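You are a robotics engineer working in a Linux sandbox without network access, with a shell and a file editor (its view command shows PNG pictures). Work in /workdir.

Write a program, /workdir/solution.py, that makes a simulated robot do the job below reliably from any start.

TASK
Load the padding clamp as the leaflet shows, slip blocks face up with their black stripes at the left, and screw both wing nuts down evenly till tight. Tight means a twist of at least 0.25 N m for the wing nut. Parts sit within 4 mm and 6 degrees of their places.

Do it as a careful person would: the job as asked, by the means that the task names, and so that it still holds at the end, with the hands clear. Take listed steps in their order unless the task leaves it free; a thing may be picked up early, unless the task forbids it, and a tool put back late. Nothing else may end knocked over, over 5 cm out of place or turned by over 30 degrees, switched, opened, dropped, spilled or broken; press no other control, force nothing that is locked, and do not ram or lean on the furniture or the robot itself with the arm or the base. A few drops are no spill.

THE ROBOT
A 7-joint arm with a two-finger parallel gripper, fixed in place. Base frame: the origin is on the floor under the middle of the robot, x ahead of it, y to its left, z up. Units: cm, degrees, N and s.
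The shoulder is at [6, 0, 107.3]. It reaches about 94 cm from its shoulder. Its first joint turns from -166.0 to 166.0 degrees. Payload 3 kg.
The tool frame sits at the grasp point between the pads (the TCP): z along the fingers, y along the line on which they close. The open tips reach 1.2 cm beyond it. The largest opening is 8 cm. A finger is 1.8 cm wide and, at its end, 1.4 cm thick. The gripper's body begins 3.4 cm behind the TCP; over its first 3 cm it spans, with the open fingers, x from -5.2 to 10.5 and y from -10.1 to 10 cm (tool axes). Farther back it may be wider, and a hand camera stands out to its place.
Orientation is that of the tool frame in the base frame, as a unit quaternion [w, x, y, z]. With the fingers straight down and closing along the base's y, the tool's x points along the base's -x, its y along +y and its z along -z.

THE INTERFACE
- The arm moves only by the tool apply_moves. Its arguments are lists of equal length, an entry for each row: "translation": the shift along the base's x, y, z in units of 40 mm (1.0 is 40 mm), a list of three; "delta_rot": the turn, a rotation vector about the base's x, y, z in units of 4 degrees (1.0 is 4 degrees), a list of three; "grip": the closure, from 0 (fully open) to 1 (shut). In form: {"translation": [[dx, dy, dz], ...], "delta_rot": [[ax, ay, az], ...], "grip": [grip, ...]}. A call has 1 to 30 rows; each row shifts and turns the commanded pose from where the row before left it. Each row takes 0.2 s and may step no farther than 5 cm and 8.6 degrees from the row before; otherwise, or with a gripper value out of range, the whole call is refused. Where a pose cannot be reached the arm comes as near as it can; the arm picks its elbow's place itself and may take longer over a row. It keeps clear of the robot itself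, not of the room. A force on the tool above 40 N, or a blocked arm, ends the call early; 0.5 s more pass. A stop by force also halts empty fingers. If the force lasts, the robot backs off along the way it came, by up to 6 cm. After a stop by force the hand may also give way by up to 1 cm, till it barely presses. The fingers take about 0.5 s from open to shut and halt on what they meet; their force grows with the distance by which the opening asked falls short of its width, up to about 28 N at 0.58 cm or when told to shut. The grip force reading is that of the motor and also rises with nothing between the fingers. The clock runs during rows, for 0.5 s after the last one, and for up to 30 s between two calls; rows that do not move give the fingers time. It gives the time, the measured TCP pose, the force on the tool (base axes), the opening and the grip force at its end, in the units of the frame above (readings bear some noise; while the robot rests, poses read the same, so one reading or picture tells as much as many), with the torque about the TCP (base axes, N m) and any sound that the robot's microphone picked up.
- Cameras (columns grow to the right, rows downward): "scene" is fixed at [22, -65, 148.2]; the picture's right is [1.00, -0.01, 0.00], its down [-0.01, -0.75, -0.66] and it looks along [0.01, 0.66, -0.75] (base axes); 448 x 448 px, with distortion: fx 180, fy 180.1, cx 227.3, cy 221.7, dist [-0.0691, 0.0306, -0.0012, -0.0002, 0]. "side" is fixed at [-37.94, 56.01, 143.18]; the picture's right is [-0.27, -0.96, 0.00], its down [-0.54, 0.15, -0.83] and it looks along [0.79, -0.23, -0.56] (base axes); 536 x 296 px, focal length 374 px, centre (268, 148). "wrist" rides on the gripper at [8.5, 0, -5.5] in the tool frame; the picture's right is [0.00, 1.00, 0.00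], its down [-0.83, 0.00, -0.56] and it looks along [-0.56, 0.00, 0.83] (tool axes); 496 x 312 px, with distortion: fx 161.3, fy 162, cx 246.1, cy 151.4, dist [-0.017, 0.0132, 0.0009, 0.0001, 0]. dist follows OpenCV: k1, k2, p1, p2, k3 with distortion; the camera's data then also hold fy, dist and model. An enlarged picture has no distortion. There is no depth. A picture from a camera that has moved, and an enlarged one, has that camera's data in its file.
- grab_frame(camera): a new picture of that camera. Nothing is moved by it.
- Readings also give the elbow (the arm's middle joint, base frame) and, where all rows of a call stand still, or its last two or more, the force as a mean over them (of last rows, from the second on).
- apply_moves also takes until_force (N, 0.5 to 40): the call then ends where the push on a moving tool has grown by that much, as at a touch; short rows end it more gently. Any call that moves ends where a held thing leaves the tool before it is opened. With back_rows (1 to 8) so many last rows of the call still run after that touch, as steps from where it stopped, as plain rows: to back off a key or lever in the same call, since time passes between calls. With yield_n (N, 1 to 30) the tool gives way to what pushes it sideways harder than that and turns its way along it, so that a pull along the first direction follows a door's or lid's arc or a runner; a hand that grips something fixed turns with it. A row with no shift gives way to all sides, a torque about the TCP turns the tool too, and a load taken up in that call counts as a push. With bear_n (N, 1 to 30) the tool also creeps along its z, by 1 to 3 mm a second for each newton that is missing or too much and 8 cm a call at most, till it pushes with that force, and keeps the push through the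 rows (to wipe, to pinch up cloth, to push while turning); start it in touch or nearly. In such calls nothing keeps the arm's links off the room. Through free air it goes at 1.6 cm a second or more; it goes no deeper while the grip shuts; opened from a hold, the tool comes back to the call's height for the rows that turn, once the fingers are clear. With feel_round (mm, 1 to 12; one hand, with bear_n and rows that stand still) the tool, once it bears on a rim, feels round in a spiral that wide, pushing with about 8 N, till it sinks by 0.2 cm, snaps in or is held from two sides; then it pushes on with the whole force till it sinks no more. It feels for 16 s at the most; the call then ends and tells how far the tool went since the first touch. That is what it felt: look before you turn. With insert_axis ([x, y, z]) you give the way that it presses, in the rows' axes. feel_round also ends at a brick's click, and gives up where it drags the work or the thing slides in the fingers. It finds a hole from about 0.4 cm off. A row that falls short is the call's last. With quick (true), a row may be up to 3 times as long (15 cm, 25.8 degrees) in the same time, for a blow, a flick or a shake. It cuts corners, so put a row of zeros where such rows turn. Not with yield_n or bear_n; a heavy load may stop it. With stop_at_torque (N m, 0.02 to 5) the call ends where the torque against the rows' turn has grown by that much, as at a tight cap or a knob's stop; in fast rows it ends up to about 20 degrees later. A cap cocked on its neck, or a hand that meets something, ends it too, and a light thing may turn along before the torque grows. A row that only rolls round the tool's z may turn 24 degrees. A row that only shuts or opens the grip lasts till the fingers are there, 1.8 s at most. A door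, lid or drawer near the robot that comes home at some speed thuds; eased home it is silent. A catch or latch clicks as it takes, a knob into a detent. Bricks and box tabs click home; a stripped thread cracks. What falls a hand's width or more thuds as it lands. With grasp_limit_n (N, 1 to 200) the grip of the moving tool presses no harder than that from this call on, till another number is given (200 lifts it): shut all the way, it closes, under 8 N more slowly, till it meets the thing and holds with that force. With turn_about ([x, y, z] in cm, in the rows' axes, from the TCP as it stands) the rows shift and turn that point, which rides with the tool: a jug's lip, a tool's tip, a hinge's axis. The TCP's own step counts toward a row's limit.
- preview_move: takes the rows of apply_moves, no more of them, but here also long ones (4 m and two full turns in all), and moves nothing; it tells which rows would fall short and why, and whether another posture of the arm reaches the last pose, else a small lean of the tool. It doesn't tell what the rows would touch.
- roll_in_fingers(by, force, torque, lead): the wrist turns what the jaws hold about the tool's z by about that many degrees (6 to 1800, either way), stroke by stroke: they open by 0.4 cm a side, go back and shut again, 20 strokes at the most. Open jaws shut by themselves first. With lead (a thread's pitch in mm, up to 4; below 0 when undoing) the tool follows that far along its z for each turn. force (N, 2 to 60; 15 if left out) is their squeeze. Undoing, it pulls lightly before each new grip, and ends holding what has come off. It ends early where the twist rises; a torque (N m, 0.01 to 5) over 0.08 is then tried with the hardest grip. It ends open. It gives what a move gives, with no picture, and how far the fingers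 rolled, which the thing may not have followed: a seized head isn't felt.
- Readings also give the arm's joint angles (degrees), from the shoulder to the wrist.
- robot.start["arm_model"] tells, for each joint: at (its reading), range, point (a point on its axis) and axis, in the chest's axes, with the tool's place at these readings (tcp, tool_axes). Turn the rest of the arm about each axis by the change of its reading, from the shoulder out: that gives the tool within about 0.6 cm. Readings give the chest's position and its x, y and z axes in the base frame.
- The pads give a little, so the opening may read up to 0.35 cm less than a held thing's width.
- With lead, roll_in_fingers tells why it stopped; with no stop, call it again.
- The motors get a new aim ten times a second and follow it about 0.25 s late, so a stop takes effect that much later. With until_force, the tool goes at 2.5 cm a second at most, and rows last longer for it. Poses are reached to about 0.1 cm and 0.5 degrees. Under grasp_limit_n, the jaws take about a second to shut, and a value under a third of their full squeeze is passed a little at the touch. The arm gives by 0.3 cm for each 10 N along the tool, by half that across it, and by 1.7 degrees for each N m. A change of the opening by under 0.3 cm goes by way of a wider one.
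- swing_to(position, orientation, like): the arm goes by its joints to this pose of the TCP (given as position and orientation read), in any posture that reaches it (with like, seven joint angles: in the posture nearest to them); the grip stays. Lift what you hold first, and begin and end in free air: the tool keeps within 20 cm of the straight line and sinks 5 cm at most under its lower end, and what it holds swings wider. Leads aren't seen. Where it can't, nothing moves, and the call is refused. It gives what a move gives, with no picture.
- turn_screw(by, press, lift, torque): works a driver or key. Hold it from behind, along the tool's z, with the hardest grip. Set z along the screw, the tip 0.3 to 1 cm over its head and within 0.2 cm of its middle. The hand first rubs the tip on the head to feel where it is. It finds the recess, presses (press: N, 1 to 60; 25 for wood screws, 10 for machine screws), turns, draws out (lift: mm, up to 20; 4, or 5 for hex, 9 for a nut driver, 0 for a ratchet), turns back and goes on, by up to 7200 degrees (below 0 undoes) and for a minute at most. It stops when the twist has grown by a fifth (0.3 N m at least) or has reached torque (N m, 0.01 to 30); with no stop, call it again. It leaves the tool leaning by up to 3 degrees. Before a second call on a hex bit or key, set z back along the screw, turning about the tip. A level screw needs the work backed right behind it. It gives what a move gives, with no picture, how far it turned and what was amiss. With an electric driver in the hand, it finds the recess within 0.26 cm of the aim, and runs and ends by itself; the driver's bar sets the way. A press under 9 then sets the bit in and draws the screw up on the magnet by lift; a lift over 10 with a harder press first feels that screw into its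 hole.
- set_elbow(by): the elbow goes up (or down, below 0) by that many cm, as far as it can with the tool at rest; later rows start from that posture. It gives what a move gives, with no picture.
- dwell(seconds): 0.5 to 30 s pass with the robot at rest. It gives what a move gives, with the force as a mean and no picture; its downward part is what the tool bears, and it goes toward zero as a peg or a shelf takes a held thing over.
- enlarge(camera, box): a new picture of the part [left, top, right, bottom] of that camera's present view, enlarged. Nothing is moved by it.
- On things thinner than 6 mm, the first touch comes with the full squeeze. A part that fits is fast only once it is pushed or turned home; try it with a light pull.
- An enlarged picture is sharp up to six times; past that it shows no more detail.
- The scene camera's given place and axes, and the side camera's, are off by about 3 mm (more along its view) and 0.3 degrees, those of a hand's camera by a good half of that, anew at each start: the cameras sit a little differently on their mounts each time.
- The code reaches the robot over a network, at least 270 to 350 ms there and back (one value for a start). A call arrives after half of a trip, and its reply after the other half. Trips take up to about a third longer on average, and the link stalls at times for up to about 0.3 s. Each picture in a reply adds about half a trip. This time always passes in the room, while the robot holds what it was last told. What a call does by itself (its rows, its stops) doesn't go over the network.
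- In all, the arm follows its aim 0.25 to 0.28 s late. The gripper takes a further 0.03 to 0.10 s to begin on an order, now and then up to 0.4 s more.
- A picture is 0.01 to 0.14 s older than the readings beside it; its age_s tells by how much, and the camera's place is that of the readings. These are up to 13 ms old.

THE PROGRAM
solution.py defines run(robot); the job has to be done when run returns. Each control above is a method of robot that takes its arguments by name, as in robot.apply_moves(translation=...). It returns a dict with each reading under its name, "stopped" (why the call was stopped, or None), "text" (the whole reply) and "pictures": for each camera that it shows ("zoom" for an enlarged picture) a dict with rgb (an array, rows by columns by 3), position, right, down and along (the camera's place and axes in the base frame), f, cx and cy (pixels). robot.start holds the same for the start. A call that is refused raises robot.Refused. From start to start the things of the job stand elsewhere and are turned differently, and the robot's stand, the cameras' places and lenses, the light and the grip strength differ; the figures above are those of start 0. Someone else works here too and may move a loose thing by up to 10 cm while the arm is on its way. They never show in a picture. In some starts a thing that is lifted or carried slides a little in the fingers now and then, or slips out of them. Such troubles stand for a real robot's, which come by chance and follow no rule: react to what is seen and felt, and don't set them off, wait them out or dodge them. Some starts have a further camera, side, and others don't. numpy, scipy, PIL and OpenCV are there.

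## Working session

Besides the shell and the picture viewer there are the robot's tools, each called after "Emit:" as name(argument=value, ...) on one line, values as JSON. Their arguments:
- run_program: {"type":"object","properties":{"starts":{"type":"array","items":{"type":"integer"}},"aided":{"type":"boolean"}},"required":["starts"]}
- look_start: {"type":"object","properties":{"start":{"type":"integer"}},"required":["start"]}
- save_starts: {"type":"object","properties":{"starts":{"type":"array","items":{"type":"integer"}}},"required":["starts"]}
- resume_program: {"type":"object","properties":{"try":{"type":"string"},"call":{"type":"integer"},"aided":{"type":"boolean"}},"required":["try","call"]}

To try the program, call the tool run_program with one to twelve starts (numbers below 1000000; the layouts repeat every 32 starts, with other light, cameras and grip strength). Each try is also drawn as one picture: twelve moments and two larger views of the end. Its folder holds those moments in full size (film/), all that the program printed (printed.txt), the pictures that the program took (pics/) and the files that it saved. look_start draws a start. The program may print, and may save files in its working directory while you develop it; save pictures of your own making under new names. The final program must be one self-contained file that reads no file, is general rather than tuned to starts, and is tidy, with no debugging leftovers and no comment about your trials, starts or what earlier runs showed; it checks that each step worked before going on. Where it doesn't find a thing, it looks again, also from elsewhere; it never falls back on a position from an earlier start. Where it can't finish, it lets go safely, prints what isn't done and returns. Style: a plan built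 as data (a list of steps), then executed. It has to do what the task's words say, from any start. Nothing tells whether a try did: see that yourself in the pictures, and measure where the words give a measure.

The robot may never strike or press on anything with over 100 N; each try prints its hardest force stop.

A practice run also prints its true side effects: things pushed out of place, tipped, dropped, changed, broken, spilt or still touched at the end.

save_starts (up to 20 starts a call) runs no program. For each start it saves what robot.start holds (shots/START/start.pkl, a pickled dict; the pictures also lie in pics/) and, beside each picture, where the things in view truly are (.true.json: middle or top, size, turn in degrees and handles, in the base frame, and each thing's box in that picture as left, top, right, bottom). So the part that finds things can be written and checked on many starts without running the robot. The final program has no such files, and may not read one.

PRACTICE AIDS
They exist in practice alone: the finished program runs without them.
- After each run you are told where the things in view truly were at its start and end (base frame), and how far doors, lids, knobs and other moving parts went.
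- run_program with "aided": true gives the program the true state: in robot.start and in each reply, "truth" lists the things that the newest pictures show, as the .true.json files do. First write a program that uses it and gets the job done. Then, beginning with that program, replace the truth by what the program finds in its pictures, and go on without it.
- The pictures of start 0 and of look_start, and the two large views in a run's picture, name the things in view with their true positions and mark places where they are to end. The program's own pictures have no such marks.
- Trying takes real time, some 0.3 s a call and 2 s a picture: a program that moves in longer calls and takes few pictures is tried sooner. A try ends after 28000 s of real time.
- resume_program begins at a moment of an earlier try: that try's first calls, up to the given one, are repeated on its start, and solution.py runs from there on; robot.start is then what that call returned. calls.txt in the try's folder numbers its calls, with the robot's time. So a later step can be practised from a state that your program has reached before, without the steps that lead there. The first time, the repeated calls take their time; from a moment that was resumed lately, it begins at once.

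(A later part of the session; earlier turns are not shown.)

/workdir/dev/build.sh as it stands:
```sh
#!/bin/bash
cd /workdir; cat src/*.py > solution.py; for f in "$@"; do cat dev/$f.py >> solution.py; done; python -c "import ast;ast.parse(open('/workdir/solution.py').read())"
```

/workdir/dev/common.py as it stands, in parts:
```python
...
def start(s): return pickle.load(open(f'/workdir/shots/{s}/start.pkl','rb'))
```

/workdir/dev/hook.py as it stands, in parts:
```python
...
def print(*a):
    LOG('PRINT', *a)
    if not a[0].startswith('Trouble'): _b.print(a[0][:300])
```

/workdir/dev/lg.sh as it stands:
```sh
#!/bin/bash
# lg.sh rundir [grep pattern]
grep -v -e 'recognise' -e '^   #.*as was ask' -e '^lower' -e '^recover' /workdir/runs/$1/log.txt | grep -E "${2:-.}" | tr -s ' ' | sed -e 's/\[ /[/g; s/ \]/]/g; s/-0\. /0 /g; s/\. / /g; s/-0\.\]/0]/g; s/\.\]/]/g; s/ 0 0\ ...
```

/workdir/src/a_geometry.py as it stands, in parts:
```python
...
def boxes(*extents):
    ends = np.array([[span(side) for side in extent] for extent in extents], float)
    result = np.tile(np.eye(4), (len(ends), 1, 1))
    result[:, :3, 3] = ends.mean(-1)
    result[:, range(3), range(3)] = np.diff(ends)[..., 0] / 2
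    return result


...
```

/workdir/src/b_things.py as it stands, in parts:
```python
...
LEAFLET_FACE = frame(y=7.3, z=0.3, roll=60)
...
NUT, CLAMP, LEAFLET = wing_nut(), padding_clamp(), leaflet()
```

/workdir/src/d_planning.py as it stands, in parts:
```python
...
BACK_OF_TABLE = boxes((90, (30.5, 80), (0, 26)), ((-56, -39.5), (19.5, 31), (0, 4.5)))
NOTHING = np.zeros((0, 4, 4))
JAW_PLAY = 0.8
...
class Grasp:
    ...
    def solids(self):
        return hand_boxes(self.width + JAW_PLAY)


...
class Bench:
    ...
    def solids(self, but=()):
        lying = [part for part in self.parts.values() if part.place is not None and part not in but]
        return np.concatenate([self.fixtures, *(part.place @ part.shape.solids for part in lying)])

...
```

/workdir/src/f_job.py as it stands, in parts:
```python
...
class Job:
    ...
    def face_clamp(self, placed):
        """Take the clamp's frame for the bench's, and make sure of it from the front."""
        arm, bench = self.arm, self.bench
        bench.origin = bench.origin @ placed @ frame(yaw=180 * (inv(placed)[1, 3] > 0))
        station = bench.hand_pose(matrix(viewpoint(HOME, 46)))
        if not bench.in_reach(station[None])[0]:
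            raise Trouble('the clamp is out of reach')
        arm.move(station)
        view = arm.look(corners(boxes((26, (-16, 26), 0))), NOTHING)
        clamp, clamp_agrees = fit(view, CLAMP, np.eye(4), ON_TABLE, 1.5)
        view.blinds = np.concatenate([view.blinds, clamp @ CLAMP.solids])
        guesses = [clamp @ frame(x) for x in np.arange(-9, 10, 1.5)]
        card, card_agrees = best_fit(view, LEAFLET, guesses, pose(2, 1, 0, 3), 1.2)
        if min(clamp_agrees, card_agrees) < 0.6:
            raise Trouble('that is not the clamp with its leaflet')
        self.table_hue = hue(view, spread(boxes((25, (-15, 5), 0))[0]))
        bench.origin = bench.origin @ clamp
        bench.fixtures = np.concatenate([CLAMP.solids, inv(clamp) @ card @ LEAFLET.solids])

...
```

```bash
cd /workdir && dev/lg.sh 029_start6 'nut|!|PRINT|check_clamp|#[0-9]+ [a-z]'
```

```text
G yellow [-1.14 0 1.62 0 20 0] w5.4 c0.5 True
pick #47 t99 [-33.07 3.18 1.66 186.31 19.99 -0.04] w 5.36 j3 2.4 ([-0.3, 0.0, -0.3], 22.2)
insert/check_clamp v26 padding clamp q 0.88 [0.01 0.01 0 -0.05] d [0.01 0.01 0 -0.05] err [0.02 -0.05 0] 0.1 tilt 0
insert #55 t122 [-1.09 0 3.37 0.75 20.02 2.49] w 5.36 j3 -11.7 ([0.2, 0.3, 0.7], 22.2)
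G pink [-0.05 0 1.54 -180 12 0] w5.4 c0.0 True
pick #65 t142 [-27.99 -10.32 1.56 149.17 11.93 0.19] w 5.37 j3 2.8 ([-0.9, -0.9, 0.7], 22.0)
insert/check_clamp v30 padding clamp q 0.97 [0 -0.04 0 -0.02] d [0 -0.04 0 -0.02] err [0.01 -0.1 0] 0.1 tilt 0
insert #72 t158 [-0.28 0.14 4.79 179.97 11.9 0.55] w 5.37 j3 -5.1 ([-1.0, -0.7, -0.3], 22.1)
G white [1.45 0 1.54 -180 12 0] w5.4 c0.3 True
pick #82 t175 [27.52 -12.26 1.61 180.45 11.98 0.19] w 5.39 j3 -11.6 ([0.7, -0.1, 0.4], 21.6)
insert/check_clamp v34 padding clamp q 0.91 [0.05 -0.03 0 -0.07] d [0.05 -0.03 0 -0.07] err [0.06 -0.09 0] 0.1 tilt 0
insert #89 t189 [1.41 0.1 6.44 180.04 12.02 1.14] w 5.39 j3 -6.7 ([0.1, -0.4, 3.8], 21.8)
G green [-0.05 0 1.54 -180 12 0] w5.4 c0.0 True
pick #99 t205 [21.3 -0.76 1.5 159.12 11.87 -0.02] w 5.36 j3 -12.1 ([0.4, 0.4, 0.8], 22.4)
insert/check_clamp v38 padding clamp q 0.93 [-0.01 -0.03 0 0] d [-0.01 -0.03 0 0] err [-0.01 -0.09 0] 0.2 tilt 0
insert #107 t222 [0.04 0.13 7.92 180.12 12.04 0.89] w 5.36 j3 -5.3 ([-1.5, -0.1, 3.6], 22.4)
G pressing board [0.05 0 1.54 0 12 0] w5.4 c0.0 True
pick #117 t238 [37.79 2.56 1.51 92.68 11.88 0.12] w 5.4 j3 -16.1 ([-1.3, -0.4, 0.5], 22.2)
insert/check_clamp v42 padding clamp q 0.86 [0.02 0 0 -0.03] d [0.02 0 0 -0.03] err [0.02 -0.05 0] 0.1 tilt 0
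insert #124 t252 [0.07 0.02 9.53 -0.41 11.86 0.41] w 5.4 j3 -21.8 ([-0.2, -0.3, 2.5], 22.1)
G clamp bar [6 0 1.38 -180] w2.8 c1.0 True
! pick #132 the clamp bar is no longer where it was
PRINT Trouble: the clamp bar is no longer where it was
G clamp bar [2.95 0 1.54 -180 12 0] w2.8 c0.0 True
pick #154 t310 [14.53 -12.89 1.61 191.04 12.24 0] w 2.74 j3 -15.2 ([-1.4, 0.6, 1.0], 22.4)
insert/check_clamp v55 padding clamp q 0.82 [0.15 -0.06 0 0.04] d [0.15 -0.06 0 0.04] err [0.15 -0.12 0] 0.2 tilt 0
insert #161 t323 [3.11 0.13 11.18 179.9 12 -0.12] w 2.74 j3 -9.9 ([-0.1, -0.2, -0.6], 22.3)
G right wing nut [0 0 1.38 90] w4.1 c0.4 True
pick v57 wing nut q 0.47 [-39.47 9.42 0 -175.43] d [-0.1 0.08 0 179.23] err [-0.1 -0.01 0.03] 1.7 tilt 0
pick #171 t340 [-39.54 9.35 1.35 94.54 -0.1 -0.05] w 4.15 j3 -7.4 ([-0.4, -0.5, -0.4], 22.0)
start_nut/check_clamp v58 padding clamp q 0.79 [0.03 -0.09 0 0.02] d [0.03 -0.09 0 0.02] err [0.04 -0.15 0] 0.2 tilt 0
start_nut v59 wing nut q 0.53 [9.93 -0.32 14.04 177.72 3.6 10.59] d [-0.24 0.22 0.1 9.85 3.33 10.58] err [0.05 -0.09 -0.06] 10.9 tilt 2
G left wing nut [-0.2 -0.05 2.22 -75 0 13] w4.1 c3.6 False
pick v60 wing nut q 0.46 [-29.89 18.01 0 81.15] d [-0.08 0.02 0 0.14] err [-0.03 -0.02 0.03] 0.3 tilt 0
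pick #190 t388 [-29.9 17.86 2.19 6.3 0.04 13] w 4.06 j3 -20.9 ([-0.9, 0.5, -0.4], 21.6)
put_down #195 t400 [-30.72 7.03 8.26 36.07 -0.05 12.9] w 7.96 j3 -12.2 ([-0.3, -0.4, -0.3], 0.1)
G left wing nut [0 0 1.38 -90] w4.1 c0.4 True
pick v61 wing nut q 0.48 [-31 7.18 0 110.28] d [0.17 -0.06 0 -0.87] err [0.03 0.04 0.03] -0.6 tilt 0
pick #201 t411 [-31.01 7.3 1.38 20.25] w 4.15 j3 -16.4 ([-0.2, -0.3, 1.2], 21.9)
start_nut/check_clamp v62 padding clamp q 0.74 [-0.01 0.05 0 0.39] d [-0.01 0.05 0 0.39] err [-0.07 0.07 0] 0.5 tilt 0
start_nut v63 wing nut q 0.45 [-9.53 -0.03 13.93 6.77 -1.2 -1.93] d [0.26 0.13 0.14 0.71 -1.3 -1.98] err [0.14 0.13 0.05] 0.9 tilt 2
PRINT The clamp is loaded and both wing nuts are tight.
```

```bash
cd /workdir && ls runs/029_start3 && sed -n '180,200p' runs/029_start3/calls.txt | cut -c1-260; grep -n '#19[0-9]' runs/029_start3/log.txt | cut -c1-300
```

```text
calls.txt
film
film.png
log.txt
pics
printed.txt
solution.py
views.pkl
180 366.1 s apply_moves
181 367.5 s apply_moves
182 374.1 s apply_moves
183 380.3 s apply_moves
184 380.6 s enlarge
185 381.2 s enlarge
186 382.8 s apply_moves
187 384.1 s apply_moves
188 385.3 s apply_moves
189 387.1 s apply_moves
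190 393.8 s apply_moves
191 395.7 s apply_moves
192 397.1 s apply_moves
193 402.7 s apply_moves
194 407.6 s apply_moves
195 408.8 s apply_moves
196 410.2 s apply_moves
197 413.6 s apply_moves
198 415.0 s apply_moves
199 416.4 s apply_moves
200 419.8 s apply_moves
106:   #191 stopped in row 5: the force on the tool changed by as much as was aske  [0.2, -0.2, 0.1]
107:choose_grasp #192 t397 [ 9.79 -0.05 12.99  3.02 -0.01  0.62] w 5.61 j3 -6.1 left wing nut [ -0.05  -0.1    1.84 -90.    10.     5.  ] w4.1 c1.1 False
108:! pick #194 the arm fell short
110:! recover #196 the arm fell short
111:choose_grasp #196 t410 [-24.82  15.23  14.82 194.03  10.26   4.8 ] w 6.42 j3 18.3 left wing nut [ -0.05  -0.1    1.84 -90.    10.     5.  ] w4.1 c1.1 False
112:! pick #197 the arm fell short
114:! recover #199 the arm fell short
115:choose_grasp #199 t416 [-25.25  15.32  14.93 194.41  10.08   5.11] w 7.25 j3 18.2 left wing nut [ -0.05  -0.1    1.84 -90.    10.     5.  ] w4.1 c1.1 False
```

View /workdir/runs/029_start3/film.png

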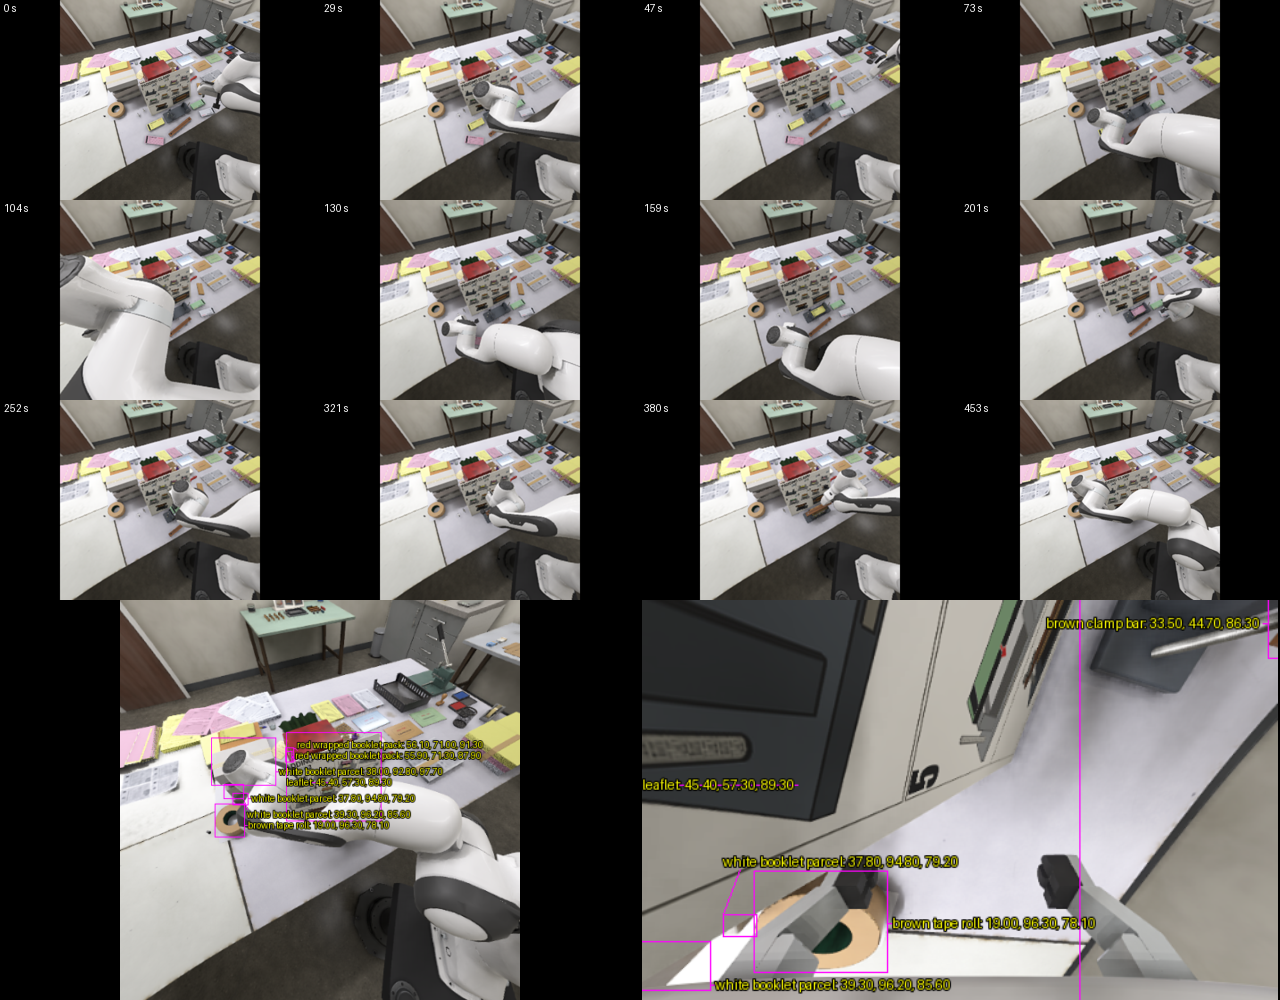

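```bash
cd /workdir && cat > solution.py <<'E'
def run(robot):
    print(robot.start['text'][:1500])
    r = robot.apply_moves(translation=[[0,0,0.75]]*2, delta_rot=[[0,0,0]]*2, grip=[0.3]*2)
    print(r['text'][:1500])
E
```

```text
(no output)
```

Emit:
resume_program(try="029_start3", call=194)

```text
start 3: the program ran to its end; ended at 409 s after 1 calls; force stops 0; side effects: none; picture: runs/030_start3/film.png
truly, at the start (base frame, cm): yellow slip block middle [18.2, 59.2, 76.8], turned -46.0 degrees; pink slip block middle [6.3, 56.1, 76.8], turned -79.0 degrees; white slip block middle [41.8, 19.0, 76.8], turned 122.0 degrees; green slip block middle [47.1, 27.8, 76.8], turned 134.0 degrees; plywood pressing board middle [65.9, 27.2, 76.8], turned -165.0 degrees; brown clamp bar middle [22.6, 39.4, 76.7], turned -36.0 degrees; wing nut middle [26.4, 73.0, 77.0], turned 59.0 degrees; wing nut middle [21.0, 76.0, 77.0], turned 51.0 degrees; padding clamp middle [33.4, 44.7, 81.9], turned -45.0 degrees; leaflet middle [45.3, 56.6, 89.3], turned -45.0 degrees; paste brush middle [73.5, 39.6, 76.8], turned 143.0 degrees
truly, at the end (base frame, cm): yellow slip block middle [33.5, 44.6, 78.4], turned -45.0 degrees; pink slip block middle [33.4, 44.7, 80.0], turned -45.0 degrees; white slip block middle [33.4, 44.8, 81.6], turned -45.0 degrees; green slip block middle [33.4, 44.8, 83.2], turned -45.0 degrees; plywood pressing board middle [33.3, 44.8, 84.8], turned 135.0 degrees; brown clamp bar middle [33.5, 44.7, 86.3], turned -45.0 degrees; wing nut middle [26.4, 73.0, 77.0], turned 59.0 degrees; wing nut middle [40.3, 37.8, 88.7], turned 137.0 degrees; white booklet parcel middle [38.0, 92.8, 97.7], turned 131.0 degrees;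 leaflet middle [45.5, 57.1, 89.3], turned -47.0 degrees; white booklet parcel middle [39.3, 96.2, 85.6], turned 137.0 degrees; white booklet parcel middle [37.8, 94.8, 79.2], turned 133.0 degrees; white booklet parcel middle [41.0, 96.4, 92.0], turned 132.0 degrees; brown tape roll middle [19.0, 96.3, 78.1], turned 135.0 degrees; red wrapped booklet pack middle [55.8, 71.2, 87.9], turned 135.0 degrees; red wrapped booklet pack middle [56.0, 70.9, 91.3], turned 133.0 degrees
time_s: 407.6
position: [26.33, 73.27, 85.96]
orientation: [0.053, 0.952, -0.284, 0.102]
wrist_force: [-7.8, -11.2, 21.0]
ft_torque: [0.05, -2.09, -1.08]
gripper_width: 5.62
finger_force: 0.0
joint angles: [68.5, 61.3, 16.2, 54.2, -26.5, 74.6, -60.3]
elbow: [15.35, 30.25, 115.37]
joints allow a turn about the tool's z of: [190.0, -150.0]
chest position: [-0.05, -0.07, 107.27]
chest axes: [[1.0, 0.0, 0.0005], [0.0, 1.0, 0.0007], [-0.0005, -0.0007, 1.0]]
time_s: 408.9
position: [26.41, 73.05, 90.73]
orientation: [0.063, 0.959, -0.267, 0.074]
wrist_force: [0.5, -0.6, 0.5]
ft_torque: [0.01, -0.01, 0.03]
gripper_width: 5.62
finger_force: 0.0
joint angles: [66.9, 58.2, 18.4, 52.8, -24.0, 79.7, -64.6]
elbow: [15.63, 29.66, 117.16]
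joints allow a turn about the tool's z of: [190.0, -150.0]
chest position: [-0.02, -0.0, 107.31]
chest axes: [[1.0, 0.0, 0.0], [0.0, 1.0, 0.0], [0.0, 0.0, 1.0]]
```

```bash
cd /workdir && cat dev/t9.py dev/data.py && python - <<'E'
import re
p='src/d_planning.py'; s=open(p).read()
s=s.replace("NOTHING = np.zeros((0, 4, 4))","UNDER_LEAFLET = LEAFLET_FACE @ boxes((21, (0, 30.2), (-13.5, 0)))\nNOTHING = np.zeros((0, 4, 4))")
open(p,'w').write(s)
p='src/f_job.py'; s=open(p).read()
s=s.replace("inv(clamp) @ card @ LEAFLET.solids])","inv(clamp) @ card @ UNDER_LEAFLET])")
open(p,'w').write(s)
E
grep -n LEAFLET dev/t9.py
```

```text
from data import *
import time,sys
g=load_src('a','b','c','d'); globals().update({k:v for k,v in g.items() if k[0]!='_'}); np.set_printoptions(precision=1,suppress=True,linewidth=200)
L=pickle.load(open('lay.pkl','rb'))
def mk(s):
    T=L[s]; b=Bench(); F=lambda t: frame(*t['centre'][:2],76,t['yaw']); get=lambda n:[F(t) for t in T if t['name'].endswith(n)]
    b.origin=(get('padding clamp') or [frame(51.05,41.15,76,-45)])[0]; Bi=inv(b.origin)
    lf=[Bi@x@frame(y=-16.83) for x in get('leaflet')] or [np.eye(4)]
    b.fixtures=np.concatenate([CLAMP.solids,lf[0]@LEAFLET.solids]); nuts=sorted(get('wing nut'),key=lambda T:-(Bi@T)[1,3])
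    for n,p in b.parts.items(): p.place=Bi@(nuts.pop() if 'nut' in n else get(n)[0])
    return b
def gs(gr): 
    p=pose_of(gr.hand); return 'o%.1f p%.0f'%(-dot(gr.hand[:2,3],unit(gr.hand[:2,0])),p[4])+(' y%.0f r%.0f w%.1f'%(p[3],p[5],gr.width) if gr.width not in(5.4,2.8) else '')
if __name__=='__main__':
  for s in map(int,sys.argv[1:]) if sys.argv[1:] else range(32):
    b=mk(s); out=[]; t0=time.time()
    for n,p in b.parts.items():
        try:
            o=n[0].upper()
            while 1:
                gr,direct=b.choose_grasp(p); o+=' '+gs(gr)+' c%.1f'%clearance((p.place@gr.hand)[None],gr.solids,b.obstacles([p]))[0]
                gp=b.hand_pose(p.place@gr.hand); b.route(pose(0,0,16,0,12),gp+pose(z=7),hand_boxes(8))
                if direct: break
                pl=p.place; p.place=None; ch=[]
                for sp in islice(b.free_spots(p,gr,pl),15):
                    with suppress(Trouble): ch.append((round(max(x[2] for x in b.route(gp,b.hand_pose(sp@gr.hand)+pose(z=.6),np.concatenate([gr.solids,inv(gr.hand)@p.shape.solids])))),sp))
                if not ch: raise Trouble('no spot')
                h,p.place=min(ch,key=lambda c:c[0]); o+=' h%d>(%.0f,%.0f)'%(h,*p.place[:2,3])
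            f,c=b.landings(p,[gr]); full=o+' /%.1f r%.0f'%(clearance(f@gr.hand,gr.solids,b.fixtures)[0],abs(pose_of(f[0])[5]))
            st=b.hand_pose(p.place@gr.hand); p.place=None
            b.route(st,b.hand_pose(frame(z=p.mouth+.5-p.seat[2,3])@f[0]@gr.hand),np.concatenate([gr.solids,inv(gr.hand)@p.shape.solids]))
            if '>' in o and ('h2>' not in o or 'c0' in o or re.search('r-?\\d\\d',o)): out.append(o.split(')')[0])
        except Trouble as e: out.append(o+' !!'+str(e))
        p.place=p.seat; p.seated=True
    print(s,' | '.join(out),'%.1fs'%(time.time()-t0))
import pickle,glob,re,cv2,numpy as np
def load_src(*names):
    g={}
    for f in sorted(glob.glob('/workdir/src/*.py')):
        if not names or any(f.split('/')[-1].startswith(n) for n in names): exec(compile(open(f).read(),f,'exec'),g)
    return g
def sets():
    out={}
    for f in sorted(glob.glob('/workdir/runs/0[12][0189]_*/rec.pkl')): out[int(re.search(r'start(\d+)',f)[1])]=f
    return dict(sorted(out.items()))
def load(s):
    d=pickle.load(open(sets()[s],'rb'))
    for r in d['rec']: r['cam']['rgb']=cv2.imdecode(r['cam']['png'],1)
    return d
def camT(c):
    T=np.eye(4); T[:3,:]=np.c_[c['right'],c['down'],c['along'],c['position']]; return T
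def sheet(ims,cols,out):
    h=max(i.shape[0] for i in ims);w=max(i.shape[1] for i in ims)
    ims=[np.pad(np.clip(i,0,255).astype(np.uint8),((0,h-i.shape[0]),(0,w-i.shape[1]),(0,0))) for i in ims]
    while len(ims)%cols: ims.append(ims[0]*0)
    cv2.imwrite(out,np.vstack([np.hstack(ims[i:i+cols]) for i in range(0,len(ims),cols)])[...,::-1])
NOM=np.array([[0,.8267,.5626,-8.5],[1,0,0,0],[0,.5626,-.8267,5.5],[0,0,0,1]])
def mkview(g,r,B,mount=np.eye(4),extra=None):
    c=r['cam']; w=r['width']/2; Bi=np.linalg.inv(B)
    bl=Bi@r['hand']@g['boxes']((2.3,10.3,(3.2,11)),*[b for s in(-1,1) for b in((1.05,(s*(w-.15),s*(w+1.55)),1.35),(1.2,(s*(w+.2),s*(w+2.7)),(1,3.4)))])
    if extra is not None: bl=np.concatenate([bl,extra])
    return g['View'](c['rgb'].astype(np.float32),c['f'],np.array([c['cx'],c['cy']])-.5,Bi@r['hand']@NOM@mount,bl)
def draw(g,v,items,sc=2):
    im=cv2.resize(np.clip(v.rgb,0,255).astype(np.uint8),None,fx=sc,fy=sc,interpolation=cv2.INTER_CUBIC)
    for shape,T in items:
        try: P,A,o,t,px=g['trace'](v,shape,T,0)
        except Exception: continue
        for p,ok in zip(v.pixels(P),(abs(o)<1.2*px)&(t>.3)): cv2.circle(im,tuple(np.round((p+.5)*sc-.5).astype(int).tolist()),1,(0,255,0) if ok else (255,0,0),-1)
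    return im[::-1,::-1]
def exactB(B):
    B=B.copy(); k=5/2**.5
    if abs(B[0,0]-.7071)<.01:
        for i,o in enumerate((33.375,30.547)): B[i,3]=o+k*round((B[i,3]-o)/k)
    return B
9:    b.fixtures=np.concatenate([CLAMP.solids,lf[0]@LEAFLET.solids]); nuts=sorted(get('wing nut'),key=lambda T:-(Bi@T)[1,3])
```

```bash
cd /workdir && python - <<'E'
p='src/d_planning.py'; s=open(p).read()
s=s.replace("UNDER_LEAFLET = LEAFLET_FACE @ boxes((21, (0, 30.2), (-13.5, 0)))","UNDER_LEAFLET = np.concatenate([LEAFLET_FACE @ boxes((21, (0, 30.2), (-13.5, 0))), LEAFLET.solids[1:]])")
open(p,'w').write(s)
E
sed -i 's/lf\[0\]@LEAFLET.solids/lf[0]@UNDER_LEAFLET/' dev/t9.py; cd dev && python t9.py
```

```text
0  2.9s
1  2.2s
2  2.0s
3 R o0.3 p-25 y-75 r-5 w4.1 c1.0 h3>(-28,7 3.3s
4  2.0s
5 Y o-1.6 p12 c1.1 h6>(-22,-2 3.0s
6 R o-0.0 p-0 y105 r13 w4.1 c1.0 h3>(-31,7 2.8s
7 Y o-3.1 p12 c0.8 h6>(-34,1 | R o-0.4 p30 y-90 r5 w4.1 c1.2 h3>(-28,7 2.7s
8  2.9s
9  3.0s
10  2.0s
11  3.7s
12 C o10.7 p12 c0.9 h2>(-22,-11 2.5s
13  1.9s
14  2.6s
15 L o-0.2 p20 y90 r-5 w4.1 c1.4 h3>(-28,7 2.4s
16 R o2.0 p-5 y0 r17 w0.6 c1.0 h3>(-28,7 2.4s
17 R o-1.5 p5 y-135 r25 w2.4 c1.7 h3>(-28,7 3.2s
18  2.3s
19  2.5s
20  3.2s
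21  3.2s
22  2.8s
23  1.4s
24 R o-1.0 p50 y90 r-13 w4.1 c1.4 h3>(-28,7 2.5s
25 C o-11.0 p28 c0.8 h2>(22,-8 | R o-0.6 p35 y-90 r-9 w4.1 c0.7 h3>(-28,7 2.7s
26  2.2s
27 R o2.1 p-25 y-20 r-9 w1.4 c1.2 h3>(-28,7 3.0s
28 R o2.0 p-5 y-180 r17 w0.6 c1.1 h3>(-28,7 2.3s
29 Y o-3.1 p12 c0.8 h2>(-34,1 | R o-0.0 p-0 y105 r13 w4.1 c0.3 h3>(-31,7 3.9s
30  2.5s
31  2.1s
```

```bash
cd /workdir && dev/build.sh spy hook short
```

```text
(no output)
```

Emit:
run_program(starts=[35,7,16,17,24,25,27,28,29,30,18,22], aided=true)

```text
start 35: the program ran to its end; ended at 806 s after 392 calls; force stops 0; side effects: none; picture: runs/031_start35/film.png
truly, at the start (base frame, cm): yellow slip block middle [18.2, 59.2, 76.8], turned -46.0 degrees; pink slip block middle [6.3, 56.1, 76.8], turned -79.0 degrees; white slip block middle [41.8, 19.0, 76.8], turned 122.0 degrees; green slip block middle [47.1, 27.8, 76.8], turned 134.0 degrees; plywood pressing board middle [65.9, 27.2, 76.8], turned -165.0 degrees; brown clamp bar middle [22.6, 39.4, 76.7], turned -36.0 degrees; wing nut middle [26.4, 73.0, 77.0], turned 59.0 degrees; wing nut middle [21.0, 76.0, 77.0], turned 51.0 degrees; padding clamp middle [33.4, 44.7, 81.9], turned -45.0 degrees; leaflet middle [45.3, 56.6, 89.3], turned -45.0 degrees; paste brush middle [73.5, 39.6, 76.8], turned 143.0 degrees; red wrapped booklet pack middle [56.2, 70.8, 98.1], turned 135.0 degrees; red wrapped booklet pack middle [56.2, 71.0, 94.7], turned 135.0 degrees; red wrapped booklet pack middle [56.0, 70.9, 91.3], turned 133.0 degrees; glue bottle middle [72.1, 55.2, 84.7], turned 155.0 degrees
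truly, at the end (base frame, cm): yellow slip block middle [33.4, 44.9, 78.4], turned -45.0 degrees; pink slip block middle [33.3, 44.7, 80.0], turned -45.0 degrees; white slip block middle [33.4, 44.7, 81.6], turned -45.0 degrees; green slip block middle [33.4, 44.7, 83.2], turned -45.0 degrees; plywood pressing board middle [33.3, 44.7, 84.8], turned 135.0 degrees; brown clamp bar middle [33.5, 44.6, 86.3], turned -45.0 degrees; wing nut middle [26.5, 51.6, 88.7], turned 69.0 degrees; wing nut middle [40.3, 37.7, 88.7], turned 160.0 degrees; padding clamp middle [33.4, 44.7, 81.9], turned -45.0 degrees; leaflet middle [45.3, 56.6, 89.3], turned -45.0 degrees; red wrapped booklet pack middle [56.2, 70.8, 98.1], turned 135.0 degrees; red wrapped booklet pack middle [56.2, 71.0, 94.7], turned 135.0 degrees
The clamp is loaded and both wing nuts are tight.

start 7: the program ran to its end; ended at 471 s after 231 calls; force stops 0; side effects: none; picture: runs/031_start7/film.png
truly, at the start (base frame, cm): yellow slip block middle [30.4, 57.3, 76.8], turned -47.0 degrees; pink slip block middle [22.2, 53.8, 76.8], turned -44.0 degrees; white slip block middle [53.8, 16.4, 76.8], turned -39.0 degrees; green slip block middle [67.8, 21.1, 76.8], turned -12.0 degrees; plywood pressing board middle [78.7, 26.6, 76.8], turned -35.0 degrees; brown clamp bar middle [28.7, 38.4, 76.7], turned -43.0 degrees; wing nut middle [36.2, 72.3, 77.0], turned -90.0 degrees; wing nut middle [24.6, 71.0, 77.0], turned -50.0 degrees; padding clamp middle [44.0, 41.2, 81.9], turned -45.0 degrees
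truly, at the end (base frame, cm): yellow slip block middle [44.1, 41.3, 78.4], turned -45.0 degrees; pink slip block middle [44.0, 41.2, 80.0], turned -45.0 degrees; white slip block middle [44.0, 41.2, 81.6], turned -45.0 degrees; green slip block middle [44.0, 41.2, 83.2], turned -45.0 degrees; plywood pressing board middle [44.0, 41.2, 84.8], turned -45.0 degrees; brown clamp bar middle [44.1, 41.2, 86.3], turned -45.0 degrees; wing nut middle [37.1, 48.1, 88.7], turned -122.0 degrees; wing nut middle [50.9, 34.2, 88.7], turned 127.0 degrees; padding clamp middle [44.0, 41.2, 81.9], turned -45.0 degrees; leaflet middle [55.9, 53.1, 89.3], turned -45.0 degrees; red wrapped booklet pack middle [66.8, 67.3, 98.1], turned 135.0 degrees; red wrapped booklet pack middle [66.8, 67.5, 94.7], turned 135.0 degrees
The clamp is loaded and both wing nuts are tight.

start 16: the program ran to its end; ended at 422 s after 194 calls; force stops 0; side effects: none; picture: runs/031_start16/film.png
truly, at the start (base frame, cm): yellow slip block middle [26.1, 59.4, 76.8], turned -48.0 degrees; pink slip block middle [18.8, 53.5, 76.8], turned 135.0 degrees; white slip block middle [59.4, 10.5, 76.8], turned 167.0 degrees; green slip block middle [60.5, 26.6, 76.8], turned -46.0 degrees; plywood pressing board middle [77.7, 26.7, 76.8], turned -41.0 degrees; brown clamp bar middle [42.6, 27.1, 76.7], turned -59.0 degrees; wing nut middle [36.0, 71.8, 77.0], turned -85.0 degrees; wing nut middle [25.9, 72.9, 77.0], turned -55.0 degrees; padding clamp middle [44.0, 41.2, 81.9], turned -45.0 degrees; leaflet middle [55.4, 52.9, 89.3], turned -45.0 degrees
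truly, at the end (base frame, cm): yellow slip block middle [44.0, 41.1, 78.4], turned -45.0 degrees; pink slip block middle [44.1, 41.2, 80.0], turned -45.0 degrees; white slip block middle [44.1, 41.1, 81.6], turned -45.0 degrees; green slip block middle [44.0, 41.2, 83.2], turned -45.0 degrees; plywood pressing board middle [44.1, 41.2, 84.8], turned -45.0 degrees; brown clamp bar middle [44.0, 41.3, 86.3], turned 135.0 degrees; wing nut middle [37.1, 48.1, 88.7], turned -123.0 degrees; wing nut middle [50.9, 34.2, 88.7], turned 133.0 degrees; leaflet middle [55.4, 52.9, 89.3], turned -45.0 degrees; padding clamp middle [44.0, 41.2, 81.9], turned -45.0 degrees; red wrapped booklet pack middle [66.8, 67.3, 98.1], turned 135.0 degrees; red wrapped booklet pack middle [66.8, 67.5, 94.7], turned 135.0 degrees
The clamp is loaded and both wing nuts are tight.

start 17: the program ran to its end; ended at 584 s after 293 calls; force stops 0; side effects: none; picture: runs/031_start17/film.png
truly, at the start (base frame, cm): yellow slip block middle [64.7, 29.8, 76.8], turned -76.0 degrees; pink slip block middle [55.2, 30.6, 76.8], turned -81.0 degrees; white slip block middle [55.6, -19.5, 76.8], turned 73.0 degrees; green slip block middle [65.4, -14.8, 76.8], turned -92.0 degrees; plywood pressing board middle [76.7, -28.9, 76.8], turned 11.0 degrees; brown clamp bar middle [56.3, 4.7, 76.7], turned -96.0 degrees; wing nut middle [76.4, 34.6, 77.0], turned -151.0 degrees; wing nut middle [84.8, 37.2, 77.0], turned 16.0 degrees; padding clamp middle [65.2, 8.0, 81.9], turned -90.0 degrees
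truly, at the end (base frame, cm): yellow slip block middle [65.1, 8.1, 78.4], turned -90.0 degrees; pink slip block middle [65.2, 8.0, 80.0], turned -90.0 degrees; white slip block middle [65.2, 8.1, 81.6], turned -90.0 degrees; green slip block middle [65.3, 7.9, 83.2], turned -90.0 degrees; plywood pressing board middle [65.3, 7.9, 84.8], turned -90.0 degrees; brown clamp bar middle [65.2, 8.0, 86.3], turned 90.0 degrees; wing nut middle [65.2, -1.8, 88.7], turned 178.0 degrees; wing nut middle [81.6, 43.0, 76.9], turned -39.0 degrees; leaflet middle [82.1, 8.0, 89.3], turned -90.0 degrees; padding clamp middle [65.2, 8.0, 81.9], turned -90.0 degrees
Not done: start the left wing nut; take the hand away

start 24: the program ran to its end; ended at 352 s after 176 calls; force stops 0; side effects: none; picture: runs/031_start24/film.png
truly, at the start (base frame, cm): yellow slip block middle [33.4, 57.4, 76.8], turned -52.0 degrees; pink slip block middle [26.4, 49.8, 76.8], turned -40.0 degrees; white slip block middle [58.6, 17.6, 76.8], turned 110.0 degrees; green slip block middle [66.4, 26.0, 76.8], turned -50.0 degrees; plywood pressing board middle [81.4, 27.8, 76.8], turned 131.0 degrees; brown clamp bar middle [43.2, 32.3, 76.7], turned -45.0 degrees; wing nut middle [46.2, 72.3, 77.0], turned 67.0 degrees; wing nut middle [32.2, 71.3, 77.0], turned -48.0 degrees; padding clamp middle [51.1, 41.2, 81.9], turned -45.0 degrees; leaflet middle [63.0, 53.1, 89.3], turned -45.0 degrees
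truly, at the end (base frame, cm): yellow slip block middle [33.4, 57.4, 76.8], turned -52.0 degrees; pink slip block middle [26.4, 49.8, 76.8], turned -40.0 degrees; white slip block middle [58.6, 17.6, 76.8], turned 110.0 degrees; green slip block middle [66.4, 26.0, 76.8], turned -50.0 degrees; plywood pressing board middle [81.4, 27.8, 76.8], turned 131.0 degrees; brown clamp bar middle [43.2, 32.3, 76.7], turned -45.0 degrees; wing nut middle [46.2, 72.3, 77.0], turned 67.0 degrees; wing nut middle [32.2, 71.3, 77.0], turned -48.0 degrees; leaflet middle [63.0, 53.1, 89.3], turned -45.0 degrees; padding clamp middle [51.1, 41.2, 81.9], turned -45.0 degrees
Not done: find the parts; lay in the yellow slip block; lay in the pink slip block; lay in the white slip block; lay in the green slip block; lay on the pressing board; put the clamp bar over the studs; start the right wing nut; start the left wing nut; take the hand away

start 25: the program ran to its end; ended at 487 s after 229 calls; force stops 0; side effects: none; picture: runs/031_start25/film.png
truly, at the start (base frame, cm): yellow slip block middle [17.5, 68.0, 76.8], turned -43.0 degrees; pink slip block middle [10.2, 63.3, 76.8], turned -50.0 degrees; white slip block middle [44.7, 26.1, 76.8], turned -44.0 degrees; green slip block middle [54.2, 28.0, 76.8], turned -36.0 degrees; plywood pressing board middle [65.5, 34.0, 76.8], turned -53.0 degrees; brown clamp bar middle [31.0, 41.8, 76.7], turned -45.0 degrees; wing nut middle [21.8, 76.5, 77.0], turned -134.0 degrees; wing nut middle [27.8, 80.2, 77.0], turned -96.0 degrees; padding clamp middle [36.9, 48.2, 81.9], turned -45.0 degrees
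truly, at the end (base frame, cm): yellow slip block middle [36.9, 48.3, 78.4], turned -45.0 degrees; pink slip block middle [36.9, 48.3, 80.0], turned -45.0 degrees; white slip block middle [36.8, 48.3, 81.6], turned -45.0 degrees; green slip block middle [36.8, 48.3, 83.2], turned -45.0 degrees; plywood pressing board middle [36.8, 48.3, 84.8], turned 134.0 degrees; brown clamp bar middle [36.8, 48.3, 86.3], turned -45.0 degrees; wing nut middle [43.8, 41.3, 88.7], turned 47.0 degrees; wing nut middle [30.0, 55.2, 88.7], turned -113.0 degrees; leaflet middle [47.3, 60.9, 89.3], turned -46.0 degrees; padding clamp middle [36.9, 48.2, 81.9], turned -45.0 degrees; red wrapped booklet pack middle [59.7, 74.4, 98.1], turned 135.0 degrees; red wrapped booklet pack middle [59.8, 74.5, 94.7], turned 135.0 degrees
The clamp is loaded and both wing nuts are tight.

start 27: the program ran to its end; ended at 460 s after 224 calls; force stops 0; side effects: none; picture: runs/031_start27/film.png
truly, at the start (base frame, cm): yellow slip block middle [22.2, 58.4, 76.8], turned -61.0 degrees; pink slip block middle [13.6, 53.5, 76.8], turned 137.0 degrees; white slip block middle [52.1, 18.2, 76.8], turned 167.0 degrees; green slip block middle [55.7, 29.4, 76.8], turned -46.0 degrees; plywood pressing board middle [70.3, 25.0, 76.8], turned 30.0 degrees; brown clamp bar middle [34.5, 35.7, 76.7], turned -38.0 degrees; wing nut middle [33.7, 74.2, 77.0], turned 25.0 degrees; wing nut middle [28.2, 78.9, 77.0], turned 167.0 degrees
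truly, at the end (base frame, cm): yellow slip block middle [40.5, 44.8, 78.4], turned -45.0 degrees; pink slip block middle [40.5, 44.8, 80.0], turned -45.0 degrees; white slip block middle [40.5, 44.8, 81.6], turned -45.0 degrees; green slip block middle [40.5, 44.7, 83.2], turned -45.0 degrees; plywood pressing board middle [40.5, 44.8, 84.8], turned -45.0 degrees; brown clamp bar middle [40.4, 44.8, 86.3], turned -45.0 degrees; wing nut middle [33.5, 51.6, 88.7], turned -28.0 degrees; wing nut middle [47.4, 37.8, 88.7], turned 134.0 degrees; padding clamp middle [40.4, 44.7, 81.9], turned -45.0 degrees; leaflet middle [52.4, 56.6, 89.3], turned -45.0 degrees; red wrapped booklet pack middle [63.3, 70.8, 98.1], turned 135.0 degrees; red wrapped booklet pack middle [63.3, 71.0, 94.7], turned 135.0 degrees
The clamp is loaded and both wing nuts are tight.

start 28: the program ran to its end; ended at 422 s after 196 calls; force stops 0; side effects: none; picture: runs/031_start28/film.png
truly, at the start (base frame, cm): yellow slip block middle [31.7, 62.1, 76.8], turned -43.0 degrees; pink slip block middle [21.5, 56.8, 76.8], turned -43.0 degrees; white slip block middle [52.5, 23.5, 76.8], turned 142.0 degrees; green slip block middle [65.0, 27.7, 76.8], turned -48.0 degrees; plywood pressing board middle [79.0, 22.7, 76.8], turned -124.0 degrees; brown clamp bar middle [36.2, 37.8, 76.7], turned -59.0 degrees; wing nut middle [41.6, 76.7, 77.0], turned 160.0 degrees; wing nut middle [27.7, 75.5, 77.0], turned -33.0 degrees
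truly, at the end (base frame, cm): yellow slip block middle [47.6, 44.8, 78.4], turned -45.0 degrees; pink slip block middle [47.6, 44.7, 80.0], turned -45.0 degrees; white slip block middle [47.4, 44.7, 81.6], turned -45.0 degrees; green slip block middle [47.6, 44.7, 83.2], turned -45.0 degrees; plywood pressing board middle [47.7, 44.6, 84.8], turned 135.0 degrees; brown clamp bar middle [47.6, 44.7, 86.3], turned 135.0 degrees; wing nut middle [40.6, 51.6, 88.7], turned 169.0 degrees; wing nut middle [54.4, 37.8, 88.7], turned -51.0 degrees; padding clamp middle [47.5, 44.7, 81.9], turned -45.0 degrees; leaflet middle [59.4, 56.6, 89.3], turned -45.0 degrees; red wrapped booklet pack middle [70.3, 70.8, 98.1], turned 135.0 degrees; red wrapped booklet pack middle [70.4, 71.0, 94.7], turned 135.0 degrees
The clamp is loaded and both wing nuts are tight.

start 29: the program ran to its end; ended at 544 s after 258 calls; force stops 0; side effects: none; picture: runs/031_start29/film.png
truly, at the start (base frame, cm): yellow slip block middle [29.8, 55.3, 76.8], turned -54.0 degrees; pink slip block middle [21.6, 49.2, 76.8], turned -34.0 degrees; white slip block middle [56.7, 13.6, 76.8], turned -41.0 degrees; green slip block middle [63.0, 20.5, 76.8], turned -50.0 degrees; plywood pressing board middle [78.2, 14.8, 76.8], turned -166.0 degrees; brown clamp bar middle [42.2, 28.8, 76.7], turned -38.0 degrees; wing nut middle [32.0, 63.6, 77.0], turned 128.0 degrees; wing nut middle [40.9, 74.0, 77.0], turned -143.0 degrees; padding clamp middle [47.5, 37.6, 81.9], turned -45.0 degrees; leaflet middle [56.5, 51.4, 89.3], turned -44.0 degrees
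truly, at the end (base frame, cm): yellow slip block middle [47.6, 37.7, 78.4], turned -45.0 degrees; pink slip block middle [47.5, 37.7, 80.0], turned -45.0 degrees; white slip block middle [47.6, 37.7, 81.6], turned -45.0 degrees; green slip block middle [47.5, 37.7, 83.2], turned -45.0 degrees; plywood pressing board middle [47.5, 37.8, 84.8], turned 135.0 degrees; brown clamp bar middle [47.6, 37.5, 86.3], turned -45.0 degrees; wing nut middle [54.5, 30.7, 88.7], turned 100.0 degrees; wing nut middle [40.6, 44.6, 88.7], turned 163.0 degrees; leaflet middle [56.5, 51.4, 89.3], turned -44.0 degrees; padding clamp middle [47.5, 37.6, 81.9], turned -45.0 degrees; red wrapped booklet pack middle [70.3, 63.8, 98.1], turned 135.0 degrees; red wrapped booklet pack middle [70.4, 63.9, 94.7], turned 135.0 degrees
The clamp is loaded and both wing nuts are tight.

start 30: the program ran to its end; ended at 498 s after 244 calls; force stops 0; side effects: none; picture: runs/031_start30/film.png
truly, at the start (base frame, cm): yellow slip block middle [28.1, 56.0, 76.8], turned -38.0 degrees; pink slip block middle [24.4, 44.5, 76.8], turned -39.0 degrees; white slip block middle [61.7, 11.2, 76.8], turned -39.0 degrees; green slip block middle [65.7, 20.9, 76.8], turned -40.0 degrees; plywood pressing board middle [77.4, 25.7, 76.8], turned 95.0 degrees; brown clamp bar middle [42.2, 25.4, 76.7], turned -33.0 degrees; wing nut middle [41.8, 67.4, 77.0], turned 132.0 degrees; wing nut middle [34.7, 67.2, 77.0], turned 69.0 degrees; padding clamp middle [47.5, 37.6, 81.9], turned -45.0 degrees
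truly, at the end (base frame, cm): yellow slip block middle [47.6, 37.7, 78.4], turned -45.0 degrees; pink slip block middle [47.6, 37.5, 80.0], turned -45.0 degrees; white slip block middle [47.4, 37.7, 81.6], turned -45.0 degrees; green slip block middle [47.4, 37.5, 83.2], turned -45.0 degrees; plywood pressing board middle [47.5, 37.4, 84.8], turned -45.0 degrees; brown clamp bar middle [47.6, 37.5, 86.3], turned -45.0 degrees; wing nut middle [40.6, 44.5, 88.7], turned 167.0 degrees; wing nut middle [54.5, 30.7, 88.7], turned 32.0 degrees; padding clamp middle [47.5, 37.6, 81.9], turned -45.0 degrees; leaflet middle [59.4, 49.5, 89.3], turned -45.0 degrees; red wrapped booklet pack middle [70.3, 63.8, 98.1], turned 135.0 degrees; red wrapped booklet pack middle [70.4, 63.9, 94.7], turned 135.0 degrees
The clamp is loaded and both wing nuts are tight.

start 18: the program ran to its end; ended at 429 s after 203 calls; force stops 0; side effects: none; picture: runs/031_start18/film.png
truly, at the start (base frame, cm): yellow slip block middle [16.1, 61.0, 76.8], turned 149.0 degrees; pink slip block middle [15.6, 47.2, 76.8], turned -46.0 degrees; white slip block middle [51.1, 14.5, 76.8], turned -42.0 degrees; green slip block middle [53.8, 25.7, 76.8], turned -58.0 degrees; plywood pressing board middle [70.8, 19.4, 76.8], turned -141.0 degrees; brown clamp bar middle [34.1, 27.8, 76.7], turned -35.0 degrees; wing nut middle [26.9, 69.2, 77.0], turned 45.0 degrees; wing nut middle [15.7, 75.5, 77.0], turned 122.0 degrees; padding clamp middle [36.9, 41.2, 81.9], turned -45.0 degrees
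truly, at the end (base frame, cm): yellow slip block middle [36.9, 41.2, 78.4], turned -45.0 degrees; pink slip block middle [36.9, 41.4, 80.0], turned -45.0 degrees; white slip block middle [36.9, 41.2, 81.6], turned -45.0 degrees; green slip block middle [36.9, 41.3, 83.2], turned -45.0 degrees; plywood pressing board middle [37.0, 41.3, 84.8], turned 135.0 degrees; brown clamp bar middle [37.0, 41.1, 86.3], turned -46.0 degrees; wing nut middle [30.0, 48.1, 88.7], turned -116.0 degrees; wing nut middle [43.9, 34.2, 88.7], turned 42.0 degrees; padding clamp middle [36.9, 41.2, 81.9], turned -45.0 degrees; leaflet middle [48.8, 53.1, 89.3], turned -45.0 degrees; red wrapped booklet pack middle [59.7, 67.3, 98.1], turned 135.0 degrees; red wrapped booklet pack middle [59.8, 67.5, 94.7], turned 135.0 degrees
The clamp is loaded and both wing nuts are tight.

start 22: the program ran to its end; ended at 415 s after 207 calls; force stops 0; side effects: none; picture: runs/031_start22/film.png
truly, at the start (base frame, cm): yellow slip block middle [24.9, 71.1, 76.8], turned -137.0 degrees; pink slip block middle [30.6, 51.8, 76.8], turned -48.0 degrees; white slip block middle [65.3, 14.5, 76.8], turned -50.0 degrees; green slip block middle [69.6, 22.3, 76.8], turned -47.0 degrees; plywood pressing board middle [81.2, 24.8, 76.8], turned -41.0 degrees; brown clamp bar middle [42.9, 34.3, 76.7], turned -47.0 degrees; wing nut middle [32.0, 64.2, 77.0], turned 27.0 degrees; wing nut middle [41.0, 80.6, 77.0], turned 75.0 degrees
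truly, at the end (base frame, cm): yellow slip block middle [51.1, 41.2, 78.4], turned -45.0 degrees; pink slip block middle [51.2, 41.2, 80.0], turned -45.0 degrees; white slip block middle [51.2, 41.2, 81.6], turned -45.0 degrees; green slip block middle [51.2, 41.2, 83.2], turned -45.0 degrees; plywood pressing board middle [51.0, 41.3, 84.8], turned -45.0 degrees; brown clamp bar middle [51.1, 41.1, 86.3], turned -45.0 degrees; wing nut middle [58.0, 34.2, 88.7], turned -53.0 degrees; wing nut middle [44.1, 48.1, 88.7], turned 144.0 degrees; padding clamp middle [51.0, 41.1, 81.9], turned -45.0 degrees; leaflet middle [63.0, 53.1, 89.3], turned -45.0 degrees; red wrapped booklet pack middle [73.9, 67.3, 98.1], turned 135.0 degrees; red wrapped booklet pack middle [73.9, 67.5, 94.7], turned 135.0 degrees
The clamp is loaded and both wing nuts are tight.
```

```bash
cd /workdir; for s in 35 7 16 17 24 25 27 28 29 30 18 22; do echo "== $s"; dev/lg.sh 031_start$s '^!|^ #|PRINT Trouble' | awk '/^!/{last=$0; print; next} /^PRINT/{m=$0; sub(/PRINT Trouble: /,"",m); if (index(last,m)==0) print; last=""; next} {print}' | uniq -c | sed 's/^ *1 //'; done
```

```text
== 35
      5 PRINT Trouble: the hand finds no way
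! insert #205  10: the held thing left the tool
      2 PRINT Trouble: the hand finds no way
PRINT Trouble:  9: the held thing left the tool
== 7
! put_down #44  9: the held thing left the tool
== 16
== 17
! pick #204 the fingers missed the left wing nut
      7 PRINT Trouble: the hand finds no way
== 24
      8 PRINT Trouble: the hand finds no way
== 25
PRINT Trouble: the arm fell short
== 27
! pick #196 the left wing nut is no longer where it was
== 28
== 29
! pick #141 the fingers missed the clamp bar
! pick #218 the left wing nut is no longer where it was
== 30
! insert #77  7: the held thing left the tool
! insert #142  8: the held thing left the tool
== 18
== 22
```

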